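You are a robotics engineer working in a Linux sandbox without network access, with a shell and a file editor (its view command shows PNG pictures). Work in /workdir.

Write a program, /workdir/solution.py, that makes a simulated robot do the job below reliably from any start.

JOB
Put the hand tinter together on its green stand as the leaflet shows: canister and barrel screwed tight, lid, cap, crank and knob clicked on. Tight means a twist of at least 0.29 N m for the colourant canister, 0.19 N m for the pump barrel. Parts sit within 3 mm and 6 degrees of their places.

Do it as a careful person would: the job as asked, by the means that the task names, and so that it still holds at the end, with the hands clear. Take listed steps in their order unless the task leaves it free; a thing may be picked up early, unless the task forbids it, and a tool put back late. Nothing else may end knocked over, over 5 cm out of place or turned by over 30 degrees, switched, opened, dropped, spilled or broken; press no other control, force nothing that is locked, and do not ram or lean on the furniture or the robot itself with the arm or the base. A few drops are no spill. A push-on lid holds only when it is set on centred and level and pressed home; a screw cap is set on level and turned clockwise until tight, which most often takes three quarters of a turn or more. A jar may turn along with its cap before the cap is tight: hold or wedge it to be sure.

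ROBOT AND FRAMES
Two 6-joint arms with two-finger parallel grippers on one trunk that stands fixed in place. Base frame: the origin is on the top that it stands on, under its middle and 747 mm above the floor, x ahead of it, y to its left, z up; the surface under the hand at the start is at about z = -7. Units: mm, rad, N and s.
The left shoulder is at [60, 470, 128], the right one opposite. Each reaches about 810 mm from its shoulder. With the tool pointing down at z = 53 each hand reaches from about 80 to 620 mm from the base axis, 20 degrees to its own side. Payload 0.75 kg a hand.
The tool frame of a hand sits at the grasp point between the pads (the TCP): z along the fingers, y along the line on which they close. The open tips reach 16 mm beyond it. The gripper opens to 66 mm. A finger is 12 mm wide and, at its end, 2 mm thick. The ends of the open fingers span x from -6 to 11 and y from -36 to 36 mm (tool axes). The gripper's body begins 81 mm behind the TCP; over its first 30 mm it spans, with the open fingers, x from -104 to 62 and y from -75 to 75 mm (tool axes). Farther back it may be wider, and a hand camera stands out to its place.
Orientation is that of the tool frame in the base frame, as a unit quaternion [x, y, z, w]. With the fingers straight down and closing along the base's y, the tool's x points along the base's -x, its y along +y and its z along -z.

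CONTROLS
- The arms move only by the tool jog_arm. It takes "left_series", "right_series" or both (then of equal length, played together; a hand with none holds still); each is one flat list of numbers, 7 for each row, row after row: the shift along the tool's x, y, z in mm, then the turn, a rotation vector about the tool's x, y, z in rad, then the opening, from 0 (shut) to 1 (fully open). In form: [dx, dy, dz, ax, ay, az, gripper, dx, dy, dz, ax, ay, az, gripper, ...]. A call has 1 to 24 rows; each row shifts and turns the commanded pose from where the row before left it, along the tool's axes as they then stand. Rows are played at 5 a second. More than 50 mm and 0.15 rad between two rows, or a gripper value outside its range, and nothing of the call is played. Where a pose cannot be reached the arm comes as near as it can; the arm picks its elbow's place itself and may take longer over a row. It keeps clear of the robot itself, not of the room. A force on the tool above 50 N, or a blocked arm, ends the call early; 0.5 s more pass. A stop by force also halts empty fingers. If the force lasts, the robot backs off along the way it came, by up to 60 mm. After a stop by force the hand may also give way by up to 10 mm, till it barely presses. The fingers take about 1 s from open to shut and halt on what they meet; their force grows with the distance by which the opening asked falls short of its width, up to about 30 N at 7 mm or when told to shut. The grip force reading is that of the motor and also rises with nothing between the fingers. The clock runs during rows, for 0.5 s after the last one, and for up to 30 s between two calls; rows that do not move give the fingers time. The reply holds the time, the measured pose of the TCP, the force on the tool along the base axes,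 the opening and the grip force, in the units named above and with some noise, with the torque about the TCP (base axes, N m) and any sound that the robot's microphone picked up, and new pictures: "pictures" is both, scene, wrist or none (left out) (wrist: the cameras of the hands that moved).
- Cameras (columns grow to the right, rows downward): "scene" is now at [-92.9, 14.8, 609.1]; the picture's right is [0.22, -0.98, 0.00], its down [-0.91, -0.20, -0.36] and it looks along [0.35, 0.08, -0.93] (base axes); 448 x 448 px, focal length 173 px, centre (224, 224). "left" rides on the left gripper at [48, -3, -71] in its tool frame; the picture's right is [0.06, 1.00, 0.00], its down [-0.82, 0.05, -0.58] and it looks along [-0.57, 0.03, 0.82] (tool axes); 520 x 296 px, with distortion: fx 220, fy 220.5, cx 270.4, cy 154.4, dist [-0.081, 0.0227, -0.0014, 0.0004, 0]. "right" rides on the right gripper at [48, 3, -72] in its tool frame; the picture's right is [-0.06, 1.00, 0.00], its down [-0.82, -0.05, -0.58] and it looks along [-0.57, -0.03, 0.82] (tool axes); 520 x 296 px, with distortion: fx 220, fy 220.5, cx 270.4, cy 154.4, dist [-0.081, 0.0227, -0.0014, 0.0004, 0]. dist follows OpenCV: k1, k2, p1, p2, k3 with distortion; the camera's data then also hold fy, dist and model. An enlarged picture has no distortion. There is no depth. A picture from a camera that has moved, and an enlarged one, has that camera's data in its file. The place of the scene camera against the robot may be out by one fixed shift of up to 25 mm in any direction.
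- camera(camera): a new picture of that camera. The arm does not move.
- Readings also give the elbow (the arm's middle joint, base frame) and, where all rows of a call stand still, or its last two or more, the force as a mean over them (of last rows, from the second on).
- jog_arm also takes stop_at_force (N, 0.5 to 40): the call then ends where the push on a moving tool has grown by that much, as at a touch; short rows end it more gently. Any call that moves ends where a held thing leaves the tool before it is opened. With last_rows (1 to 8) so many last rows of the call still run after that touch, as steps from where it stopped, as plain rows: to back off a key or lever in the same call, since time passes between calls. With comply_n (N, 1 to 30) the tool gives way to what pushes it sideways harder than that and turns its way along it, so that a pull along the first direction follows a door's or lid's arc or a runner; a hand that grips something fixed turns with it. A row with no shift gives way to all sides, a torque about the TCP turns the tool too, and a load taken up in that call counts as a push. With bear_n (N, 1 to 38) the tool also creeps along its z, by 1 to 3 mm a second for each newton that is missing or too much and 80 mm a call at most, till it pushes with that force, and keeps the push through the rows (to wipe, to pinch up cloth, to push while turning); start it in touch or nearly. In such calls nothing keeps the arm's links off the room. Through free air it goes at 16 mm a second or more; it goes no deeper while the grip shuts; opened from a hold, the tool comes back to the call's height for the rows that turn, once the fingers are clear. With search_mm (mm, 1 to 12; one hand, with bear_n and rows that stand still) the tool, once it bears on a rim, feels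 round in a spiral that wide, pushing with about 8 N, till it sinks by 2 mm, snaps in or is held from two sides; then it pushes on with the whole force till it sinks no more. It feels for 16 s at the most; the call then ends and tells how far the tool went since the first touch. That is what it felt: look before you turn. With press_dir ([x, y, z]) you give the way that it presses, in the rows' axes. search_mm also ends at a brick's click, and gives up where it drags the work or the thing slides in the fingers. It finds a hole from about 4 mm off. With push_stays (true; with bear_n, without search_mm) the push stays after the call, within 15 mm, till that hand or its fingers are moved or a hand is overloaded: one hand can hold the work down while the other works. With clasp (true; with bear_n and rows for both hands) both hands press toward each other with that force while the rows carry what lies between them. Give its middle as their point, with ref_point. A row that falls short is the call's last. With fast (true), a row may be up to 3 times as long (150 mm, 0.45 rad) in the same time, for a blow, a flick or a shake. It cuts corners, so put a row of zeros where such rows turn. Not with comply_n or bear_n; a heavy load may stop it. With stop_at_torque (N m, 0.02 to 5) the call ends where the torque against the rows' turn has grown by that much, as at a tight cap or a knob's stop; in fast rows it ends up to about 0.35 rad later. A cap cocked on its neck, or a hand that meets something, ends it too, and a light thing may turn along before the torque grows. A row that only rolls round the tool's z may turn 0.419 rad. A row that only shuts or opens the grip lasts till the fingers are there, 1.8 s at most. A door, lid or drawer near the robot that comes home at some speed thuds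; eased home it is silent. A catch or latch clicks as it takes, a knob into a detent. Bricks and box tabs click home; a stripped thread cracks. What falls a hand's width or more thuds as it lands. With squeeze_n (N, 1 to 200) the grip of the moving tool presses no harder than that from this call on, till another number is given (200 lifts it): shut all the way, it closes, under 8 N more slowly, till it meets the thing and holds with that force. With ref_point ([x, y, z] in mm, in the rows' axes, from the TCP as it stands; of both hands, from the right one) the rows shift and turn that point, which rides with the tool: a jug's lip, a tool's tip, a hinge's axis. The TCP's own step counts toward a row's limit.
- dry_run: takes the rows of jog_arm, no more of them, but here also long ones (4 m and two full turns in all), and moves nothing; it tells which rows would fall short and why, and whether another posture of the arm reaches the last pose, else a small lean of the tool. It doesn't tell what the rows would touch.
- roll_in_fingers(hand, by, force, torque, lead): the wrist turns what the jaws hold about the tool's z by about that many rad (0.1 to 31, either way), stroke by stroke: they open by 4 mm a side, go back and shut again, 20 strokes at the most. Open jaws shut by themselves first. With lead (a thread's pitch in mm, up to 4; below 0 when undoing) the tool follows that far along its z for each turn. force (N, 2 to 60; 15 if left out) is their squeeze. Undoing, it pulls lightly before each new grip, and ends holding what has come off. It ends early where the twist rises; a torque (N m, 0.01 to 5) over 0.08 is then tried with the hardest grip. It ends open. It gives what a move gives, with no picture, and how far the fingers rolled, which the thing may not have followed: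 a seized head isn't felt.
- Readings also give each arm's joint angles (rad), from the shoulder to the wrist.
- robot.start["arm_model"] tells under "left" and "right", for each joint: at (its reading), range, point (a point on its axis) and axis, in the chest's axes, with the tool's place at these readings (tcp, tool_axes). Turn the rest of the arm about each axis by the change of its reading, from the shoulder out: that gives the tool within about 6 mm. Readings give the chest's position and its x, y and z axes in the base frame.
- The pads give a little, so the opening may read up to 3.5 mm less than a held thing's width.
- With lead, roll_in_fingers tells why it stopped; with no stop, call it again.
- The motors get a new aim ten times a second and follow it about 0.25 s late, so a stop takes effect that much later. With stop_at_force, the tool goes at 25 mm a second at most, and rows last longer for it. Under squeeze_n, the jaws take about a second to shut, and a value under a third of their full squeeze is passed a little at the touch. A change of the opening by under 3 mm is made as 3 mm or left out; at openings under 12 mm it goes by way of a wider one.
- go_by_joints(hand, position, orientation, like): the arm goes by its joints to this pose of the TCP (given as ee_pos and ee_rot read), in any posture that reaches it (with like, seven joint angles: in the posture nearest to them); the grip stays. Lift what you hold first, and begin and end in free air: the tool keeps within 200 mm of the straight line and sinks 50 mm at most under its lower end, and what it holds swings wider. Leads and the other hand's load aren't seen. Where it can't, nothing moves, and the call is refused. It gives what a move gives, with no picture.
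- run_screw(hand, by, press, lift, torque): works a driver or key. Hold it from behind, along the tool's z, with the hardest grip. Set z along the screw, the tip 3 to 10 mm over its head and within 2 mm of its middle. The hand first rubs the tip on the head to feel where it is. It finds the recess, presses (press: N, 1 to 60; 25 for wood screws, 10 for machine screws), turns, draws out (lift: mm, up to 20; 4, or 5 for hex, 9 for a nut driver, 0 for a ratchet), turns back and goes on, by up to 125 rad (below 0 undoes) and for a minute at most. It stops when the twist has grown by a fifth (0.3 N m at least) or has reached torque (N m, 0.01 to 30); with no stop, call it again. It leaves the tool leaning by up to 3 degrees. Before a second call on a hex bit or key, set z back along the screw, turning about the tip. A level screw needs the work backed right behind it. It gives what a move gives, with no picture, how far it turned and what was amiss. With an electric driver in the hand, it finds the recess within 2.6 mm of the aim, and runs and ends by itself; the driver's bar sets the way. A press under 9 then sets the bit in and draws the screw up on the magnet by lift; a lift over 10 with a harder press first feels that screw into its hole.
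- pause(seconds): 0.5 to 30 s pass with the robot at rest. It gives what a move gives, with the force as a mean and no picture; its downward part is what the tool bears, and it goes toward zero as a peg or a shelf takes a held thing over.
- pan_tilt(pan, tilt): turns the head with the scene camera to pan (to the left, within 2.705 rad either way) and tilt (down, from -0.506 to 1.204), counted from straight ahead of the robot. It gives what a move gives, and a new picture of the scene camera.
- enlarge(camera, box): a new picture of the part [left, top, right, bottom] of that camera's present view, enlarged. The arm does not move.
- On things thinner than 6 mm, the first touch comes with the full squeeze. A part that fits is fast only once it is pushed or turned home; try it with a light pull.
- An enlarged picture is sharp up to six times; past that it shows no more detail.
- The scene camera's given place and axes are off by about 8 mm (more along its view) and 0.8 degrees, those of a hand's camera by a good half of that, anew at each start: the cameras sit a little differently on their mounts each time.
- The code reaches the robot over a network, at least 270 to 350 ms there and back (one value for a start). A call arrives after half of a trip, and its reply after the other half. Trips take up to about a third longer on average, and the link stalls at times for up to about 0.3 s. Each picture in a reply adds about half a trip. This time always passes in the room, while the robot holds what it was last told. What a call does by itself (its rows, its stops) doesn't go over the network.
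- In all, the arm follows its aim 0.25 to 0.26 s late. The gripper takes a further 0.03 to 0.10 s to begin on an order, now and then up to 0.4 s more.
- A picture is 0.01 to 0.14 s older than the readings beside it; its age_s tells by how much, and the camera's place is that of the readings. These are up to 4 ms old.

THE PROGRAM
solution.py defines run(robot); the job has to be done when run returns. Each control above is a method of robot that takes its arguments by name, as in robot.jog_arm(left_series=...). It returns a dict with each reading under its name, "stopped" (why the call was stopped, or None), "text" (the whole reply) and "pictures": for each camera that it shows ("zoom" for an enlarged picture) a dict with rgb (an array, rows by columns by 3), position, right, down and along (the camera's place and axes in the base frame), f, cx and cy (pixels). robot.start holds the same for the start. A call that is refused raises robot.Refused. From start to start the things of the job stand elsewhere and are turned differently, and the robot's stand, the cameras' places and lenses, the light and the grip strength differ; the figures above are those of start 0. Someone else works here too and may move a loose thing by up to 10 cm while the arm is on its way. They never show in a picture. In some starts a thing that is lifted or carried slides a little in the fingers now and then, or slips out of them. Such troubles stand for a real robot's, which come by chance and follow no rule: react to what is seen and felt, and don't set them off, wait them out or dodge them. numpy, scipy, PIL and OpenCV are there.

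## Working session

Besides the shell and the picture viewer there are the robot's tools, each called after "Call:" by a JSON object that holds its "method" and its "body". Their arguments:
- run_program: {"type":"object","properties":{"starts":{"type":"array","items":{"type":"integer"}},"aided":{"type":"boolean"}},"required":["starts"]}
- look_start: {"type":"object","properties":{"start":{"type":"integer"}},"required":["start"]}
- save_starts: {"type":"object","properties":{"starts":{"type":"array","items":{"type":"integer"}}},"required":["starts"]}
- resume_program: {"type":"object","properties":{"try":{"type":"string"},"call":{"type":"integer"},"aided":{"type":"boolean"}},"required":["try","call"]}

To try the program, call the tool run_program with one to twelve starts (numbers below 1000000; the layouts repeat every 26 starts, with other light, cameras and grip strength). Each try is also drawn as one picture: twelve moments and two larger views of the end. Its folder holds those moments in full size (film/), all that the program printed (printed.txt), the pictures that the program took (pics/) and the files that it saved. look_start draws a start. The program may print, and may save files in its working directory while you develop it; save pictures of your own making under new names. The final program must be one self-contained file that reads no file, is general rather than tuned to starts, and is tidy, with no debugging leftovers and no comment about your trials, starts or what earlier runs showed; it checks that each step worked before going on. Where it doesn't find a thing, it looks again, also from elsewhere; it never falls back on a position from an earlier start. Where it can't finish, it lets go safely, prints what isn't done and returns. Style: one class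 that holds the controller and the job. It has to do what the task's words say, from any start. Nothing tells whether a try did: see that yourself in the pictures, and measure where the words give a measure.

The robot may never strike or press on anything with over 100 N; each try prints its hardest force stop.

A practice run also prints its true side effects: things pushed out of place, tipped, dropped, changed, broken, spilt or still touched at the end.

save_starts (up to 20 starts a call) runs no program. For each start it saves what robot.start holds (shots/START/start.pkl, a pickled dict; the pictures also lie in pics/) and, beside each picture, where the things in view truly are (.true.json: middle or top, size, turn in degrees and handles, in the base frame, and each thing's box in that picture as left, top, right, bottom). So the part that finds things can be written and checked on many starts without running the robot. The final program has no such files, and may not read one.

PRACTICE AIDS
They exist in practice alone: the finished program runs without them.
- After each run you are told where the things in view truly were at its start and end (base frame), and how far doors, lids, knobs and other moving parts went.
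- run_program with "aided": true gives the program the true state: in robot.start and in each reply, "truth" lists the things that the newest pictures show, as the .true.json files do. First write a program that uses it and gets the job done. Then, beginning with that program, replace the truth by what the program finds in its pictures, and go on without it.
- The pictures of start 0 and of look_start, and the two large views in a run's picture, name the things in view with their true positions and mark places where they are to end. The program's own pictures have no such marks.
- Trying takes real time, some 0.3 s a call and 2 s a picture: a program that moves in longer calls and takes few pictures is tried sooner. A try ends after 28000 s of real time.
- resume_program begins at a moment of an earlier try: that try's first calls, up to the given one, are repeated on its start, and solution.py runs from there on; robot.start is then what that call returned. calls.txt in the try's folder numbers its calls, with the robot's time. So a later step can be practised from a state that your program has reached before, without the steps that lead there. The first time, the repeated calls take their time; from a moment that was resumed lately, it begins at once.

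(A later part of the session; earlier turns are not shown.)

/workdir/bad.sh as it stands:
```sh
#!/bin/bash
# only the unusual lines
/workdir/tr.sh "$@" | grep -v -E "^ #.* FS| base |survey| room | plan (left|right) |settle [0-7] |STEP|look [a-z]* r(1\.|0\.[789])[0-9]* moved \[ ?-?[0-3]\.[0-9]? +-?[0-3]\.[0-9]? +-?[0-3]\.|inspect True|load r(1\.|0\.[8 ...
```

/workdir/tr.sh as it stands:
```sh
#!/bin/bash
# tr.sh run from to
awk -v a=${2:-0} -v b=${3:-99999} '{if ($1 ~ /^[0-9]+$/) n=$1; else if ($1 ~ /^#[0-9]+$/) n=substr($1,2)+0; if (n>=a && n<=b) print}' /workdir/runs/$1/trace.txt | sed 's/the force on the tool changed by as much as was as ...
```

View /workdir/runs/040_start0/film.png

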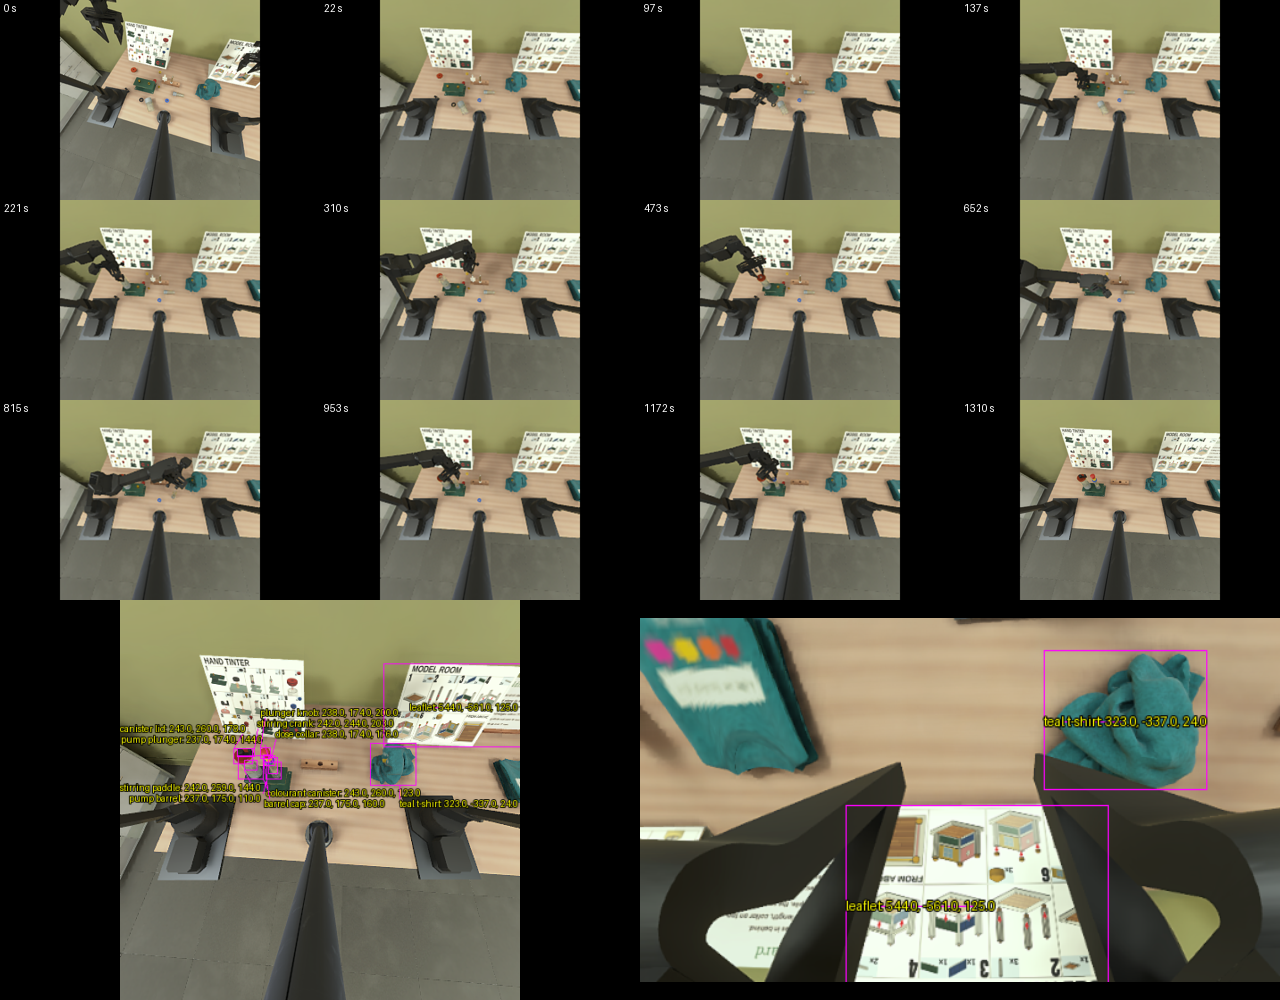

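```bash
cd /workdir && for s in 2 3 4 10; do echo "== $s"; ./bad.sh 040_start$s; done
```

```text
== 2
 38 t92 cal left 13 [ 0.4 0.1 -0.1 -3.5 1.7 1. ] [-3.9 -0.4 -2.7] stand [188.7 126.3 -7.5] -85.8
 53 t133 load r0.95 sh0.81 [-0.3 0.2 0.5] [ 0. -3.9 0.4]
 88 t187 load r0.88 sh0.90 [ 1.5 -0. -0.6] [-0. -0.1 0.3]
 #130 the torque grew by the amount asked F [-0.5, -0.2, -0.1] Tz -0.4 w 54.7 
 138 t286 screw sum 19.3 5.8/0.11 5.8/0.07 5.8/0.10 1.5/-0.40 0.4/0.83
 152 t312 load r1.05 sh0.89 [ 1. 0.2 -2.4] [ 0.7 -0.2 0.7]
 256 t470 load r0.90 sh0.71 [-0.1 0.6 -0.9] [-0.2 -6.1 0.6]
 376 t698 cal right 8 [ 1.7 1. -0.5 -1.9 -0.4 0.1] [ 2.8 4.1 -11.7] stand [188.7 126.3 -7.5] -85.8
 381 t713 look barrel r0.88 moved [ 9.2 16.2 0.8] tilt 93 sunk 0.7
 387 t733 look barrel r0.62 moved [ 17.4 -72.4 -0.2] tilt 93 sunk 0.5
 394 t755 look barrel LOST
 394 t755 search barrel
 406 t787 look barrel r0.62 moved [ 8.2 17.3 0.6] tilt 93 sunk 0.6
 411 t805 look barrel r0.62 moved [ 18.6 -73.9 -0.3] tilt 93 sunk 0.3
 417 t828 look barrel LOST
 417 t828 search barrel
 429 t860 look barrel r0.90 moved [ 9.6 15.8 0.4] tilt 93 sunk 0.4
 434 t878 look barrel r0.62 moved [ 16. -71.5 0.5] tilt 93 sunk 0.9
 440 t901 look barrel LOST
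barrel: its place stays unsure
 441 t904 search barrel
 453 t934 look barrel r0.92 moved [ 9. 16.3 1. ] tilt 93 sunk 1.0
 458 t952 look barrel r0.68 moved [ 17.3 -72.2 -0.3] tilt 93 sunk 0.7
 465 t974 look barrel LOST
 465 t974 search barrel
 478 t1007 look barrel r0.73 moved [ 8.4 17.9 0.6] tilt 93 sunk 0.5
 483 t1025 look barrel r0.62 moved [ 17.3 -73. 0.3] tilt 93 sunk 0.9
 490 t1048 look barrel LOST
 490 t1048 search barrel
 502 t1080 look barrel r0.86 moved [ 9. 15.4 0.5] tilt 93 sunk 0.5
 507 t1098 look barrel r0.57 moved [ 16.4 -70.2 0.3] tilt 93 sunk 0.8
 514 t1123 look barrel LOST
barrel: its place stays unsure
 515 t1126 search barrel
 527 t1156 look barrel r0.92 moved [ 9.2 16.7 0.9] tilt 93 sunk 0.9
 532 t1174 look barrel r0.67 moved [ 16.5 -71.6 -0.2] tilt 93 sunk 0.7
 539 t1197 look barrel LOST
 539 t1197 search barrel
 551 t1228 look barrel r0.83 moved [ 9. 15.5 0.5] tilt 93 sunk 0.6
 556 t1246 look barrel r1.03 moved [ -9.2 -14.8 -0.9] tilt 93 sunk -0.3
 561 t1268 look barrel r0.81 moved [ 9.2 14.8 0.7] tilt 93 sunk 0.4
 566 t1286 look barrel r1.05 moved [ -9.1 -14.9 -0.6] tilt 93 sunk -0.3
 571 t1308 look barrel r0.80 moved [ 9.1 14.9 0.7] tilt 93 sunk 0.5
 576 t1326 look barrel r0.60 moved [ 17. -71. 0.2] tilt 93 sunk 0.7
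barrel: its place stays unsure
Giving up: the barrel could not be fitted. Not done: barrel, plunger, cap, collar, knob.
 579 t1336 END ['barrel', 'plunger', 'cap', 'collar', 'knob'] 1401s cpu 171
== 3
 37 t96 cal left 13 [-0.1 0.5 -0.5 -1.2 -1.5 -2.1] [-2.1 -3.1 -2. ] stand [237.2 110.6 -5.5] -93.1
 78 t175 look canister LOST
 78 t175 search canister
 #141 the torque grew by the amount asked F [0.6, 0.3, -0.5] Tz -0.42 w 55.4 
 149 t335 screw sum 19.3 5.8/0.09 5.8/0.09 5.8/0.08 1.6/-0.42 0.4/1.05
 165 t365 load r0.83 sh0.90 [ 0.4 0.2 -2.1] [ 0. 0. -0.1]
 217 t440 load r1.04 sh0.93 [-0.4 1.2 0.5] [-0.2 -1.2 -0.2]
 238 t467 lower 16 [-39.6 0.2 181.2] HIGH F [-0.5, 0.9, 9.7]
 284 t553 load r0.86 sh0.67 [ 0. -0.3 1.9] [-0. -3. 3.3]
 308 t594 load r1.04 sh0.56 [-1.1 0.3 1.1] [ 0. 3.9 -1.8]
 404 t790 cal right 12 [ 0.8 0.4 0.3 -3.6 -0.8 -0.9] [-3.2 2. 4.8] stand [237.2 110.6 -5.5] -93.1
 #582 the torque grew by the amount asked F [-0.7, 2.7, 0.4] Tz -0.24 w 28.6 
 590 t1092 screw sum 19.3 0.9/0.13 0.9/0.07 0.9/0.13 0.9/0.06 0.9/0.10 0.9/0.07 0.9/0.06 0.9/0.11 0.9/0.10 0.9/0.07 0.9/0.10 0.9/0.05 0.9/0.
 607 t1123 load r0.87 sh0.86 [1.9 0.4 2.7] [ 0.2 0.8 -0.4]
 617 t1137 lower 4 [ 47.8 1. 163.2] HIGH F [-2.7, 4.7, 5.4]
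 627 t1148 settle 9 [ 0. 1.6 -4.3] [-0.8 -1.5 -5. ]
 644 t1170 inspect False r1.02 s0.75 sh0.70 [ 0.8 -1. 62.1] [-4. -1.2 -0.6] T [-2. -4.] yaw44 tilt1 foot155
 647 t1176 inspect False r0.90 s0.66 sh0.61 [ 0.2 0. 61.6] [0.1 0.2 0.6] T [-2. -4.] yaw44 tilt1 foot155
 660 t1205 inspect False r0.96 s0.68 sh1.00 [ 0.2 0.2 23.9] [ 0.9 0.1 -0.4] T [-3. -4.] yaw44 tilt1 foot119
 664 t1216 inspect False r0.89 s0.68 sh1.00 [-0.1 0.5 20.4] [0.6 0.2 0.2] T [-3. -4.] yaw44 tilt1 foot119
plunger: it is not home
 668 t1222 inspect False r0.90 s0.71 sh1.00 [ 0.2 0.8 20.1] [ 0.9 -0. -0.8] T [-3. -4.] yaw44 tilt1 foot119
 690 t1260 lower 4 [ 45.1 0.3 160.6] HIGH F [-1.1, 6.9, 4.2]
 695 t1265 lower 2 [ 45.3 0.5 160.3] HIGH F [-1.2, 4.1, 7.7]
 700 t1271 lower 2 [ 45.6 0.5 160.4] HIGH F [-2.1, 3.9, 4.7]
 705 t1277 lower 2 [ 46. 0.7 160.3] HIGH F [-0.1, 3.1, 7.2]
 710 t1283 lower 2 [ 46. 1.3 159.7] HIGH F [-2.6, 5.3, 5.7]
 715 t1289 lower 2 [ 46.2 1.2 159.7] HIGH F [-2.3, 4.5, 6.0]
 760 t1349 inspect False r0.96 s0.69 sh1.00 [ 0.3 0.3 40.9] [ 0.1 -0.3 0.3] T [-3. -4.] yaw45 tilt0 foot139
 764 t1356 inspect False r0.81 s0.65 sh0.70 [ 0.2 0. 45.1] [-0.1 -0.2 0.3] T [-3. -4.] yaw45 tilt0 foot139
 780 t1386 inspect False r1.05 s0.74 sh1.00 [-0.1 -0.4 19.2] [ 0.9 0.3 -2.3] T [-2. -4.] yaw45 tilt1 foot112
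 784 t1394 inspect False r0.78 s0.63 sh0.97 [ 0.1 0.1 13. ] [ 0.3 0.3 -0.1] T [-2. -4.] yaw45 tilt1 foot112
plunger: it is not home
 788 t1401 inspect False r0.81 s0.64 sh0.95 [ 0. -0. 13.3] [ 0.2 0.4 -0.5] T [-2. -4.] yaw45 tilt1 foot112
 813 t1441 lower 5 [ 46.5 0.4 163.5] HIGH F [-3.0, 4.2, 1.3]
 822 t1452 lower 5 [ 45.2 -0. 163.8] HIGH F [-1.6, 2.1, 2.8]
 831 t1462 settle 8 [ 1.4 -1.1 -4. ] [ 0. -0. -4.]
 835 t1467 lower 4 [ 45.4 0.6 162.8] HIGH F [-1.1, 5.3, 1.6]
 844 t1477 settle 8 [-0.6 -1.2 0. ] [ 0.3 -0.9 -4.7]
 847 t1481 lower 3 [ 45.5 -0.4 163.7] HIGH F [-1.2, 2.7, 2.6]
 857 t1492 lower 3 [ 48.9 0.9 165.3] HIGH F [-1.9, 4.2, 4.9]
 863 t1499 lower 3 [ 44.7 -0.5 166. ] HIGH F [-3.1, 5.2, 2.4]
 879 t1520 lower 3 [ 45. 0.4 163.6] HIGH F [-1.8, 2.9, 2.2]
 886 t1528 lower 4 [ 46. 0.1 162.7] HIGH F [-0.9, 2.7, 3.0]
 894 t1538 lower 6 [ 46.5 0.4 161.5] HIGH F [-0.7, 1.6, 7.2]
 899 t1544 lower 2 [ 45.8 -0.1 161.2] HIGH F [-2.6, 5.7, 2.6]
 906 t1553 lower 4 [ 45.7 0.4 162.6] HIGH F [-2.1, 3.3, 3.0]
 913 t1561 lower 4 [ 45.5 -0.4 162.3] HIGH F [-2.1, 3.3, 3.2]
 927 t1579 lower 6 [ 45.8 0.3 160.5] HIGH F [0.7, 0.9, 7.6]
 932 t1585 lower 2 [ 45.8 0.2 160.7] HIGH F [-1.8, 4.5, 5.3]
 937 t1591 lower 2 [ 45.9 -0. 160.4] HIGH F [-2.3, 5.5, 4.5]
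 942 t1597 lower 2 [ 45.9 0. 160.3] HIGH F [-2.0, 3.6, 4.4]
 947 t1603 lower 2 [ 46. 0.1 160.3] HIGH F [-2.2, 6.4, 4.0]
 952 t1609 lower 2 [ 46.3 -0.1 159.9] HIGH F [-2.6, 5.8, 5.2]
plunger: it does not go in
Giving up: the plunger could not be fitted. Not done: plunger, cap, collar, knob.
 969 t1644 END ['plunger', 'cap', 'collar', 'knob'] 1800s cpu 109
== 4
 40 t102 cal left 13 [ 0.4 -0.1 0. -2. -1.1 4.8] [-0.8 -5.2 1.9] stand [167.9 137. -4.6] -76.2
 106 t266 cal right 12 [-0.9 0. -0.2 0.6 2. -0.3] [ -7.6 0.1 -10.1] stand [167.9 137. -4.6] -76.2
 111 t279 look canister LOST
 111 t279 search canister
 122 t310 look canister r0.95 moved [4. 1.8 0.1] tilt 90 sunk 0.2
 134 t334 load r1.14 sh0.81 [ 2. -0.2 -0.5] [0. 0.1 0.4]
 #178 the torque grew by the amount asked F [-0.4, 0.6, 1.5] Tz -0.25 w 55.1 
 186 t435 screw sum 19.3 5.8/0.11 5.8/0.10 5.8/0.07 1.6/-0.25 0.4/0.64
 294 t597 load r0.93 sh0.61 [-1.7 -0.7 0.9] [ 0.3 -2.4 -0.5]
 346 t681 look barrel r1.10 moved [-4.7 1.9 -0.1] tilt 93 sunk 0.0
 359 t712 load r0.94 sh0.89 [ 1.3 0.5 -0.8] [-0. -2.2 0.2]
 #615 the torque grew by the amount asked F [0.6, 1.5, 1.3] Tz -0.33 w 28.9 
 623 t1079 screw sum 19.1 0.4/0.07 0.4/0.07 0.4/0.06 0.4/0.09 0.4/0.09 0.4/0.08 0.4/0.11 0.4/0.11 0.4/0.13 0.4/0.07 0.4/0.08 0.4/0.11 0.4/0.
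 648 t1119 lower 4 [ 44.5 -0.6 162.8] HIGH F [0.4, 2.9, 9.4]
 657 t1128 settle 8 [ 0.5 -1.1 0.1] [ 0.1 0.1 -5. ]
 660 t1132 lower 3 [ 45.3 -0.7 163.1] HIGH F [-1.0, 2.5, 5.8]
 667 t1140 lower 4 [ 45.4 -0.2 162.3] HIGH F [-0.7, 4.1, 7.4]
 672 t1146 lower 2 [ 45.3 -0.5 161.9] HIGH F [-0.3, 5.2, 6.5]
 677 t1152 lower 2 [ 45.1 -0.9 161.9] HIGH F [-1.5, 5.6, 8.7]
 682 t1158 lower 2 [ 45.2 -0.5 161.9] HIGH F [-0.6, 5.2, 6.3]
 694 t1173 lower 4 [ 45.8 -0.5 162.3] HIGH F [-0.8, 1.4, 8.3]
 697 t1177 lower 2 [ 45.6 -0.4 162.2] HIGH F [-0.6, 4.0, 6.6]
 702 t1183 lower 2 [ 45.5 -0.4 162. ] HIGH F [-1.4, 3.3, 6.3]
 707 t1188 lower 2 [ 45.4 -0.1 161.7] HIGH F [-0.4, 2.9, 9.6]
 712 t1194 lower 2 [ 45.1 0. 161.7] HIGH F [-1.3, 3.0, 7.0]
 717 t1200 lower 2 [ 45.3 -0.2 161.8] HIGH F [-1.5, 4.0, 5.5]
 734 t1220 lower 4 [ 45. -0.5 162.7] HIGH F [-1.9, 5.1, 3.9]
 741 t1228 lower 3 [ 45.4 -1. 162.7] HIGH F [-1.5, 4.3, 4.2]
 751 t1240 lower 7 [ 46.3 -0.2 163. ] HIGH F [0.4, -0.1, 8.6]
 758 t1249 lower 5 [ 45.7 -0.9 162.6] HIGH F [1.5, -2.9, 9.6]
 764 t1256 lower 3 [ 43.4 1.1 165.4] HIGH F [-0.9, 3.2, 4.8]
 774 t1268 lower 6 [ 47.1 -0.8 161.9] HIGH F [0.4, -0.1, 10.2]
plunger: it does not go in
 788 t1291 look plunger LOST
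 788 t1291 search plunger
 822 t1361 lower 4 [ 45.3 -0.3 162.2] HIGH F [-0.9, 5.4, 4.9]
 825 t1364 lower 2 [ 45.2 -0.4 162.2] HIGH F [-1.4, 4.4, 5.2]
 830 t1370 lower 2 [ 45.2 -0.7 162.1] HIGH F [-1.9, 4.9, 7.3]
 835 t1376 lower 2 [ 45.4 -0.7 162.1] HIGH F [-1.8, 5.3, 3.6]
 840 t1382 lower 2 [ 45.4 -0.6 162.2] HIGH F [-0.5, 4.3, 6.3]
 845 t1387 lower 2 [ 45.4 -0.6 162.2] HIGH F [-1.3, 4.9, 5.3]
 862 t1409 lower 6 [ 45.8 0.4 161.2] HIGH F [0.1, -0.2, 11.3]
 865 t1412 lower 2 [ 45.6 0.4 161.3] HIGH F [-1.9, 4.5, 6.0]
 870 t1418 lower 2 [ 45.8 0.7 161.1] HIGH F [-3.0, 5.3, 6.6]
 875 t1424 lower 2 [ 45.5 0.6 161.1] HIGH F [-1.9, 4.4, 7.7]
 880 t1429 lower 2 [ 45.8 0.5 161.1] HIGH F [-2.6, 2.1, 5.8]
 885 t1435 lower 2 [ 45.4 0.5 161.3] HIGH F [-2.0, 3.8, 7.7]
 899 t1453 lower 4 [ 45.5 -0.6 161.8] HIGH F [-2.0, 4.4, 5.5]
 904 t1458 lower 2 [ 45.5 -0.6 161.8] HIGH F [-1.3, 4.6, 5.2]
 909 t1464 lower 2 [ 45.3 -0.4 161.8] HIGH F [-1.7, 4.6, 5.7]
 914 t1470 lower 2 [ 45. -0.5 161.8] HIGH F [-1.3, 3.6, 6.3]
 919 t1476 lower 2 [ 45. -0.5 162.1] HIGH F [-1.0, 5.1, 5.5]
 924 t1481 lower 2 [ 45.1 -0.4 162. ] HIGH F [-1.9, 4.3, 6.8]
plunger: it does not go in
 953 t1530 load r1.01 sh0.90 [ 1.4 -0.1 1.7] [-0.3 1.4 0.4]
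 966 t1546 lower 5 [ 45.4 -0.4 160.4] HIGH F [-0.2, 0.2, 7.6]
 971 t1552 lower 2 [ 45.2 -0.6 160.8] HIGH F [-2.7, 4.6, 4.5]
 976 t1558 lower 2 [ 45.3 -0.6 160.8] HIGH F [-1.2, 1.9, 4.0]
 981 t1564 lower 2 [ 45.7 -0.5 160.8] HIGH F [-1.0, 5.1, 4.1]
 986 t1569 lower 2 [ 46. 0.1 161. ] HIGH F [-0.7, 3.5, 4.6]
 991 t1575 lower 2 [ 45.9 0.1 161.1] HIGH F [0.2, 2.6, 5.4]
1007 t1593 settle 9 [-0.7 -0.6 -5.4] [ 0. -1.6 -5. ]
1012 t1600 lower 5 [ 46. -0.5 161.8] HIGH F [-0.5, 0.7, 8.8]
1019 t1608 lower 4 [ 46. -0.5 161.5] HIGH F [-2.5, 5.6, 4.7]
1026 t1616 lower 4 [ 45.9 -0.4 161.9] HIGH F [-0.8, 5.1, 4.0]
1033 t1624 lower 6 [ 46. -0.8 160.9] HIGH F [1.7, -1.5, 10.6]
1038 t1630 lower 2 [ 44.8 -0.2 161.7] HIGH F [-1.5, 2.8, 3.8]
1046 t1640 lower 5 [ 45.7 0.1 161.7] HIGH F [0.5, -1.4, 9.4]
1060 t1657 lower 4 [ 47. 0.1 163.8] HIGH F [-0.5, 1.9, 4.6]
1069 t1668 lower 6 [ 46. -0.9 161.2] HIGH F [1.7, -1.4, 10.7]
1074 t1674 lower 2 [ 46.1 -0.9 161.3] HIGH F [-0.1, 3.4, 6.7]
1079 t1680 lower 2 [ 46.2 -0.7 161.3] HIGH F [-0.7, 2.5, 9.3]
1084 t1685 lower 2 [ 45.8 -0.1 161.4] HIGH F [-0.3, 3.5, 8.5]
1089 t1691 lower 2 [ 46.2 0. 161.5] HIGH F [-0.7, 3.3, 6.5]
plunger: it does not go in
Giving up: the plunger could not be fitted. Not done: plunger, cap, collar, knob.
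1105 t1724 END ['plunger', 'cap', 'collar', 'knob'] 1902s cpu 98
== 10
 35 t86 cal left 13 [ 0.1 0.2 -0.1 -1.9 -3.3 3.2] [-6. -3.3 8.5] stand [281.5 147.7 -8.6] -90.7
 94 t202 lower 3 [-38.9 1.6 91. ] HIGH F [-0.6, 4.4, 6.8]
 157 t332 screw sum 21.3 5.8/0.13 5.8/0.09 5.8/0.13 2.1/0.12 0.7/0.10 0.7/0.07 0.4/0.14
canister: it does not get tight
 #167 the torque grew by the amount asked F [0.8, -1.5, -0.1] Tz -0.56 w 55.5 
 #172 the torque grew by the amount asked F [0.2, -0.5, -0.4] Tz -0.73 w 55.8 
 #178 the torque grew by the amount asked F [-1.5, 1.0, 1.2] Tz -0.12 w 54.9 
 186 t373 screw sum 0.8 0.3/-0.56 0.1/-0.73 0.0/-0.12 0.4/0.95
 245 t463 lower 37 [-36.2 2.6 110.3] HIGH F [-0.5, 0.0, 9.9]
 252 t472 lower 5 [-35.8 3.4 110.1] HIGH F [-3.9, 3.9, 6.1]
 336 t610 load r0.82 sh0.56 [-0.6 0. 2. ] [ 0.3 -2.2 -0.8]
 367 t656 search valve
 416 t742 lower 3 [44.5 1.6 82. ] HIGH F [0.4, 1.7, 3.4]
 459 t846 cal right 12 [ 0.5 0.5 -0.1 -3.4 -0.5 2.9] [ 1.9 2.4 -4.4] stand [281.5 147.7 -8.6] -90.7
 #633 the torque grew by the amount asked F [-1.1, 2.3, -0.8] Tz -0.34 w 28.5 
 641 t1160 screw sum 19.2 0.9/0.10 0.9/0.09 0.9/0.08 0.9/0.09 0.9/0.10 0.9/0.12 0.9/0.11 0.9/0.10 0.9/0.08 0.9/0.12 0.9/0.09 0.9/0.13 0.9/0.
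 642 t1160 plan NONE
 647 t1172 look plunger r0.66 moved [ 0.6 -1.4 0.3] tilt 94 sunk 0.2
 647 t1172 plan NONE
 650 t1181 look plunger LOST
 650 t1181 search plunger
 685 t1251 lower 4 [ 46.2 0. 165.4] HIGH F [-1.7, 3.3, 4.9]
 688 t1255 lower 2 [ 46.3 0.4 165.4] HIGH F [-2.2, 3.2, 4.6]
 696 t1265 lower 4 [ 46.7 -0.6 165.2] HIGH F [-1.7, 1.3, 3.0]
 706 t1278 lower 5 [ 47.7 1.8 165.1] HIGH F [-2.2, 4.0, 3.9]
 717 t1292 lower 4 [ 46.3 0.2 164.7] HIGH F [-3.2, 4.9, 4.1]
 724 t1300 lower 3 [ 43.6 0.5 167.2] HIGH F [-2.1, 3.9, 3.6]
 736 t1316 lower 4 [ 45.1 3.2 164.7] HIGH F [-3.1, 4.3, 4.3]
 747 t1331 lower 6 [ 45.2 2.3 164.6] HIGH F [-1.3, 2.3, 4.9]
 757 t1344 lower 7 [ 45.1 2.5 164.8] HIGH F [0.8, 0.0, 4.5]
 769 t1358 lower 6 [ 44.1 2.1 164.9] HIGH F [-0.4, 2.7, 2.4]
 780 t1372 lower 3 [ 46.4 -1. 167.3] HIGH F [-1.0, 4.2, 1.4]
 788 t1382 lower 4 [ 46.4 -0.3 167.3] HIGH F [-1.9, 2.8, 4.6]
 801 t1399 lower 5 [ 44.4 6.2 164. ] HIGH F [-2.4, 5.2, 3.9]
 809 t1410 lower 5 [ 43.5 5.1 163.9] HIGH F [-0.6, 0.3, 7.1]
 817 t1420 lower 2 [ 47.3 1. 166.6] HIGH F [-0.6, 0.4, -0.3]
 824 t1429 lower 4 [ 42.8 0.2 166.7] HIGH F [-1.5, 2.7, 5.1]
 830 t1436 lower 3 [ 44.2 -0.4 166.8] HIGH F [-2.3, 4.5, 5.0]
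 837 t1445 lower 5 [ 45.9 0.3 167. ] HIGH F [0.6, -1.1, 6.8]
plunger: it does not go in
 892 t1537 lower 6 [ 46.3 -0. 162. ] HIGH F [0.4, -0.9, 12.2]
 897 t1543 lower 2 [ 46.3 -0. 162. ] HIGH F [-1.1, 1.3, 5.0]
 902 t1549 lower 2 [ 46.6 0.2 162.1] HIGH F [-2.2, 3.4, 4.9]
 907 t1555 lower 2 [ 47.1 0.5 162. ] HIGH F [-1.9, 1.1, 5.7]
 914 t1564 lower 4 [ 47.9 2.1 164.2] HIGH F [-1.5, 2.5, 3.9]
 923 t1574 settle 8 [-1.6 4.5 -3.6] [-0.3 0.2 -5.6]
 929 t1582 lower 6 [ 48.8 4.1 164.4] HIGH F [-3.5, 4.8, 3.0]
 941 t1599 lower 5 [ 45.6 0.9 161.9] HIGH F [2.3, -3.3, 4.7]
 944 t1603 lower 2 [ 45.6 0.9 162. ] HIGH F [-1.5, 0.7, 5.1]
 949 t1609 lower 2 [ 45.8 1. 162.1] HIGH F [-1.3, 2.1, 3.9]
 954 t1615 lower 2 [ 45.8 1. 162.2] HIGH F [-3.6, 5.7, 4.3]
 959 t1622 lower 2 [ 45.7 0.9 162.2] HIGH F [-2.9, 3.4, 4.9]
 964 t1628 lower 2 [ 45.6 0.8 162.1] HIGH F [-1.9, 2.7, 4.2]
 983 t1653 lower 6 [ 46.3 0.6 161.9] HIGH F [-1.2, 0.7, 7.5]
 988 t1659 lower 2 [ 46.2 0.6 162. ] HIGH F [-2.5, 1.9, 3.2]
 993 t1665 lower 2 [ 46.1 0.5 162. ] HIGH F [-2.0, 3.7, 3.0]
 998 t1671 lower 2 [ 46.2 0.5 162. ] HIGH F [-1.2, 1.1, 4.9]
1006 t1682 lower 5 [ 46. 0.2 161.2] HIGH F [-0.5, -0.1, 6.6]
1011 t1688 lower 2 [ 46.3 0.3 161.6] HIGH F [-3.8, 5.7, 3.9]
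plunger: it does not go in
1043 t1744 take left score -1.1 slant 0 site 82 w 6.9 [309.8 354.7 85. ]
1047 t1752 load r0.76 sh0.85 [-0.2 0.1 12.1] [ 0.7 3.9 -0.1]
1058 t1768 lower 2 [ 44.2 -0.2 171.9] HIGH F [2.7, 4.1, 27.1]
1068 t1779 settle 9 [ 1.4 -2.2 -0.1] [ 1.1 0.2 -3.1]
1071 t1783 lower 3 [ 48.4 -1.3 172.6] HIGH F [-1.0, 6.0, 14.3]
1080 t1794 lower 4 [ 45.5 1.9 167.9] HIGH F [-2.7, 4.7, 13.1]
1089 t1804 settle 8 [-1.2 -1.3 0.3] [ 1.2 -0.9 -14.2]
1097 t1816 lower 8 [ 49.6 1.3 172.9] HIGH F [2.7, -4.9, 3.7]
1105 t1825 lower 4 [ 51.1 3.7 173.4] HIGH F [-3.8, 5.1, 3.5]
1115 t1837 settle 9 [-2.9 7.7 -9.8] [-0.3 -1.9 -4.9]
1118 t1841 lower 3 [ 40.7 0.2 173.3] HIGH F [-1.9, 2.3, 3.4]
1122 t1845 load r0.88 sh0.85 [ 0.1 0.4 -2.8] [0. 1.7 0. ]
1133 t1860 settle 8 [-1. -1.3 -7.8] [-0.5 -0.1 -5.7]
1135 t1863 lower 2 [ 45.3 0.6 170.2] HIGH F [-2.4, 4.5, 14.2]
1140 t1869 lower 2 [ 45.4 -0.8 170.1] HIGH F [-0.6, 5.1, 11.1]
1150 t1881 settle 9 [ 1. -1.4 0.1] [-0.2 0. -5.1]
1153 t1885 lower 3 [ 47.8 -1. 173.6] HIGH F [-2.1, 3.5, 2.2]
1163 t1896 lower 3 [ 44.4 0.3 176.5] HIGH F [-2.7, 4.4, 4.1]
1174 t1910 lower 4 [ 49.7 4.3 176.3] HIGH F [-3.0, 4.5, 5.2]
1181 t1919 lower 4 [ 46.2 2.2 176.1] HIGH F [-2.9, 5.4, 4.3]
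1185 t1923 load r0.90 sh0.86 [-0. -0.2 0.1] [ 0.4 3.7 -0.3]
1196 t1938 lower 2 [ 44.5 0.4 175.8] HIGH F [-3.9, 8.6, 23.1]
1203 t1946 lower 2 [ 48.2 -0.3 176.1] HIGH F [-2.9, 7.1, 17.3]
1214 t1960 lower 3 [ 47.4 2.2 176.2] HIGH F [-2.8, 5.3, 7.9]
1223 t1971 settle 8 [-3.6 2. -1.6] [ 0. -0.1 -2.9]
1226 t1975 lower 3 [ 46.7 -0.7 176. ] HIGH F [-2.4, 5.6, 9.1]
1231 t1981 lower 3 [ 47.5 2.4 176.2] HIGH F [-1.5, 5.3, 6.5]
1238 t1990 lower 4 [ 43.2 1.2 173.4] HIGH F [-2.6, 5.3, 8.1]
plunger: it does not go in
Giving up: the plunger could not be fitted. Not done: plunger, cap, collar, knob.
1257 t2028 END ['plunger', 'cap', 'collar', 'knob'] 2240s cpu 100
```

```bash
cd /workdir && cat rd.py; ./tr.sh 040_start0 586 641; ./tr.sh 040_start1 591 680;  ./tr.sh 040_start3 591 790 | grep -v settle
```

```text
import sys,pickle,glob,numpy as np
run=sys.argv[1];a,b=int(sys.argv[2]),int(sys.argv[3])
L=pickle.load(open(glob.glob(f'/workdir/runs/{run}/log.pkl')[0],'rb'))
for i in range(a,min(b+1,len(L))):
    n,k,r=L[i]
    if 'left_ee_pos' not in r: print(i,n,r.get('refused',''));continue
    h='right' if 'right_series' in k else 'left';s=np.array(k.get(h+'_series',[])).reshape(-1,7)
    print(i,n,h[0],len(s),{x:y for x,y in k.items() if 'series' not in x and x!='press_dir'},'t',r['time'],r[h+'_ee_pos'],'F',r[h+'_wrist_force'],'Tz',r[h+'_wrist_torque'][2],'w',r[h+'_width'],'g',r[h+'_gripper_force'],(r['stopped'] or '').split('): ')[-1][:28])
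 586 t1014 screw sum 19.2 1.0/0.07 1.0/0.10 1.0/0.09 1.0/0.11 1.0/0.05 1.0/0.06 1.0/0.06 1.0/0.09 1.0/0.11 1.0/0.02 1.0/0.06 1.0/0.08 1.0/0.08 1.0/0.05 1.0/0.08 1.0/0.14 1.0/0.10 1.0/0.08 1.
 587 t1014 base s0.88 sh0.43 [-0.2 0.3 -0.6]
 587 t1014 inspect True r1.25 s0.77 sh1.00 [0.5 0.1 0.9] [-0.1 -0.1 2.1] T [2. 2.] yaw-176 tilt0 foot71
 587 t1014 STEP plunger 1133s
 590 t1020 look plunger r1.01 moved [-1.1 -1.6 0.1] tilt 0 sunk 4.0
 592 t1023 look plunger r1.01 moved [-0.9 0.9 0. ] tilt 0 sunk 4.0
 600 t1038 take left score -1.1 slant 0 site 82 w 10.9 [326.6 -0.9 89.6]
 603 t1043 load r0.99 sh0.92 [-0.2 0.3 0. ] [ 0.1 0.3 -0. ]
 603 t1043 base s0.86 sh0.61 [ 0. -0.1 -0.3]
 606 t1049 settle 0 [-0.1 -0.5 -4.8] [-0.1 -0.5 -4.8]
 631 t1080 lower 25 [46.8 0.6 98.1] ok F [-1.0, -0.2, 14.4]
 635 t1084 base s0.79 sh0.71 [-0.3 -0.1 -0.4]
 635 t1084 inspect True r1.02 s0.68 sh1.00 [0. 0.1 0.4] [-0.3 0.1 -0.4] T [3. 3.] yaw0 tilt0 foot99
 635 t1084 STEP cap 1212s
 635 t1084 plan right via [ 143.9 -126.1] z0.0 -36.5 4.3s
 641 t1106 look cap r0.90 moved [-4.5 -1. -0.6] tilt 0 sunk -0.3
 591 t1083 screw sum 19.4 0.8/0.08 0.8/0.10 0.8/0.09 0.8/0.11 0.8/0.05 0.8/0.07 0.8/0.08 0.8/0.03 0.8/0.05 0.8/0.05 0.8/0.07 0.8/0.07 0.8/0.05 0.8/0.05 0.8/0.06 0.8/0.05 0.8/0.06 0.8/0.10 0.
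 592 t1083 base s0.92 sh0.43 [-0.4 0.2 0.2]
 592 t1083 inspect True r1.27 s0.81 sh1.00 [ 0.4 -0.2 0.2] [ 0.1 -0. -1.2] T [-1. 4.] yaw13 tilt0 foot71
 592 t1083 STEP plunger 1183s
 595 t1088 look plunger r1.15 moved [-2.8 0.7 0.1] tilt 0 sunk 4.0
 597 t1091 look plunger r1.13 moved [ 0.8 -0.6 -0. ] tilt 0 sunk 4.0
 604 t1105 take left score -4.2 slant 15 site 82 w 10.6 [272.6 -91.8 91.1]
 607 t1110 load r0.90 sh0.90 [-0.2 -0. 0.1] [ 0.1 -0. 0.1]
 607 t1110 base s0.76 sh0.53 [-0.4 0.1 0.2]
 611 t1117 settle 1 [ 0.8 -0.7 -6.5] [-0.1 -0.9 -5.6]
 669 t1192 lower 58 [ 46.8 -0.4 101.2] ok F [-1.1, 0.0, 4.7]
 673 t1196 base s0.79 sh0.61 [-0.7 -0. -0.2]
 673 t1196 inspect True r0.92 s0.60 sh1.00 [0.3 0.7 0.2] [0.7 0.5 0.1] T [-0. 4.] yaw12 tilt1 foot103
 673 t1196 STEP cap 1319s
 673 t1196 plan right via [360. 81.4] z0.0 -38.0 4.6s
 680 t1220 look cap r1.01 moved [6.6 2.5 0.7] tilt 0 sunk 1.5
 591 t1092 base s0.95 sh0.53 [ 0.1 0. -0.3]
 591 t1092 inspect True r1.28 s0.81 sh1.00 [0.2 0.3 0.4] [-0.3 0.1 -0.6] T [-3. -3.] yaw-1 tilt0 foot72
 591 t1092 STEP plunger 1195s
 594 t1100 look plunger r1.23 moved [-0.8 1.3 0. ] tilt 0 sunk 3.9
 596 t1103 look plunger r1.12 moved [ 1.9 -0.9 0.1] tilt 0 sunk 4.0
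 604 t1118 take left score -4.7 slant 30 site 82 w 10.9 [ 324.5 -113. 92.7]
 607 t1123 load r0.87 sh0.86 [1.9 0.4 2.7] [ 0.2 0.8 -0.4]
 607 t1123 base s0.98 sh0.04 [-0.5 -0.1 -0.1]
 617 t1137 lower 4 [ 47.8 1. 163.2] HIGH F [-2.7, 4.7, 5.4]
 640 t1166 lower 13 [ 45.4 2.8 151.5] ok F [-1.9, 0.4, 13.4]
 644 t1170 base s0.80 sh0.12 [-0.1 -0.2 -0.6]
 644 t1170 inspect False r1.02 s0.75 sh0.70 [ 0.8 -1. 62.1] [-4. -1.2 -0.6] T [-2. -4.] yaw44 tilt1 foot155
 647 t1176 base s0.76 sh0.45 [-0. -0.4 -0.5]
 647 t1176 inspect False r0.90 s0.66 sh0.61 [ 0.2 0. 61.6] [0.1 0.2 0.6] T [-2. -4.] yaw44 tilt1 foot155
 660 t1205 base s0.78 sh0.52 [ 0.1 0.1 -0.5]
 660 t1205 inspect False r0.96 s0.68 sh1.00 [ 0.2 0.2 23.9] [ 0.9 0.1 -0.4] T [-3. -4.] yaw44 tilt1 foot119
 664 t1216 base s0.79 sh0.43 [-0.1 0.3 0.1]
 664 t1216 inspect False r0.89 s0.68 sh1.00 [-0.1 0.5 20.4] [0.6 0.2 0.2] T [-3. -4.] yaw44 tilt1 foot119
plunger: it is not home
 665 t1219 STEP plunger 1323s
 668 t1222 base s0.82 sh0.43 [0.2 0.2 0.3]
 668 t1222 inspect False r0.90 s0.71 sh1.00 [ 0.2 0.8 20.1] [ 0.9 -0. -0.8] T [-3. -4.] yaw44 tilt1 foot119
 671 t1231 look plunger r1.02 moved [-0. 0.2 0. ] tilt 1 sunk 118.3
 673 t1233 look plunger r0.86 moved [-0.3 0.1 -0.2] tilt 1 sunk 118.0
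 681 t1248 take left score -1.0 slant 0 site 82 w 10.9 [236.3 63.7 206.7]
 683 t1249 load r1.05 sh0.92 [-0.4 0.5 0.1] [-0.1 0.7 0. ]
 683 t1249 base s0.89 sh0.40 [ 0.1 0.4 -0.1]
 690 t1260 lower 4 [ 45.1 0.3 160.6] HIGH F [-1.1, 6.9, 4.2]
 695 t1265 lower 2 [ 45.3 0.5 160.3] HIGH F [-1.2, 4.1, 7.7]
 700 t1271 lower 2 [ 45.6 0.5 160.4] HIGH F [-2.1, 3.9, 4.7]
 705 t1277 lower 2 [ 46. 0.7 160.3] HIGH F [-0.1, 3.1, 7.2]
 710 t1283 lower 2 [ 46. 1.3 159.7] HIGH F [-2.6, 5.3, 5.7]
 715 t1289 lower 2 [ 46.2 1.2 159.7] HIGH F [-2.3, 4.5, 6.0]
 719 t1294 load r1.02 sh0.92 [-0.3 -0.5 0.2] [-0.1 1. 0. ]
 719 t1294 base s0.89 sh0.41 [-0.1 0.5 -0.1]
 756 t1344 lower 32 [ 46.6 1.4 138. ] ok F [0.2, 1.7, 11.5]
 760 t1349 base s0.81 sh0.49 [-0. 0.4 0. ]
 760 t1349 inspect False r0.96 s0.69 sh1.00 [ 0.3 0.3 40.9] [ 0.1 -0.3 0.3] T [-3. -4.] yaw45 tilt0 foot139
 764 t1356 base s0.74 sh0.37 [ 0.1 -0. -0.1]
 764 t1356 inspect False r0.81 s0.65 sh0.70 [ 0.2 0. 45.1] [-0.1 -0.2 0.3] T [-3. -4.] yaw45 tilt0 foot139
 780 t1386 base s0.83 sh0.49 [-0.1 -0. -0.4]
 780 t1386 inspect False r1.05 s0.74 sh1.00 [-0.1 -0.4 19.2] [ 0.9 0.3 -2.3] T [-2. -4.] yaw45 tilt1 foot112
 784 t1394 base s0.77 sh0.46 [ 0.2 -0.4 -0.5]
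 784 t1394 inspect False r0.78 s0.63 sh0.97 [ 0.1 0.1 13. ] [ 0.3 0.3 -0.1] T [-2. -4.] yaw45 tilt1 foot112
plunger: it is not home
 785 t1397 STEP plunger 1521s
 788 t1401 base s0.74 sh0.37 [-0.1 0. -0.2]
 788 t1401 inspect False r0.81 s0.64 sh0.95 [ 0. -0. 13.3] [ 0.2 0.4 -0.5] T [-2. -4.] yaw45 tilt1 foot112
```

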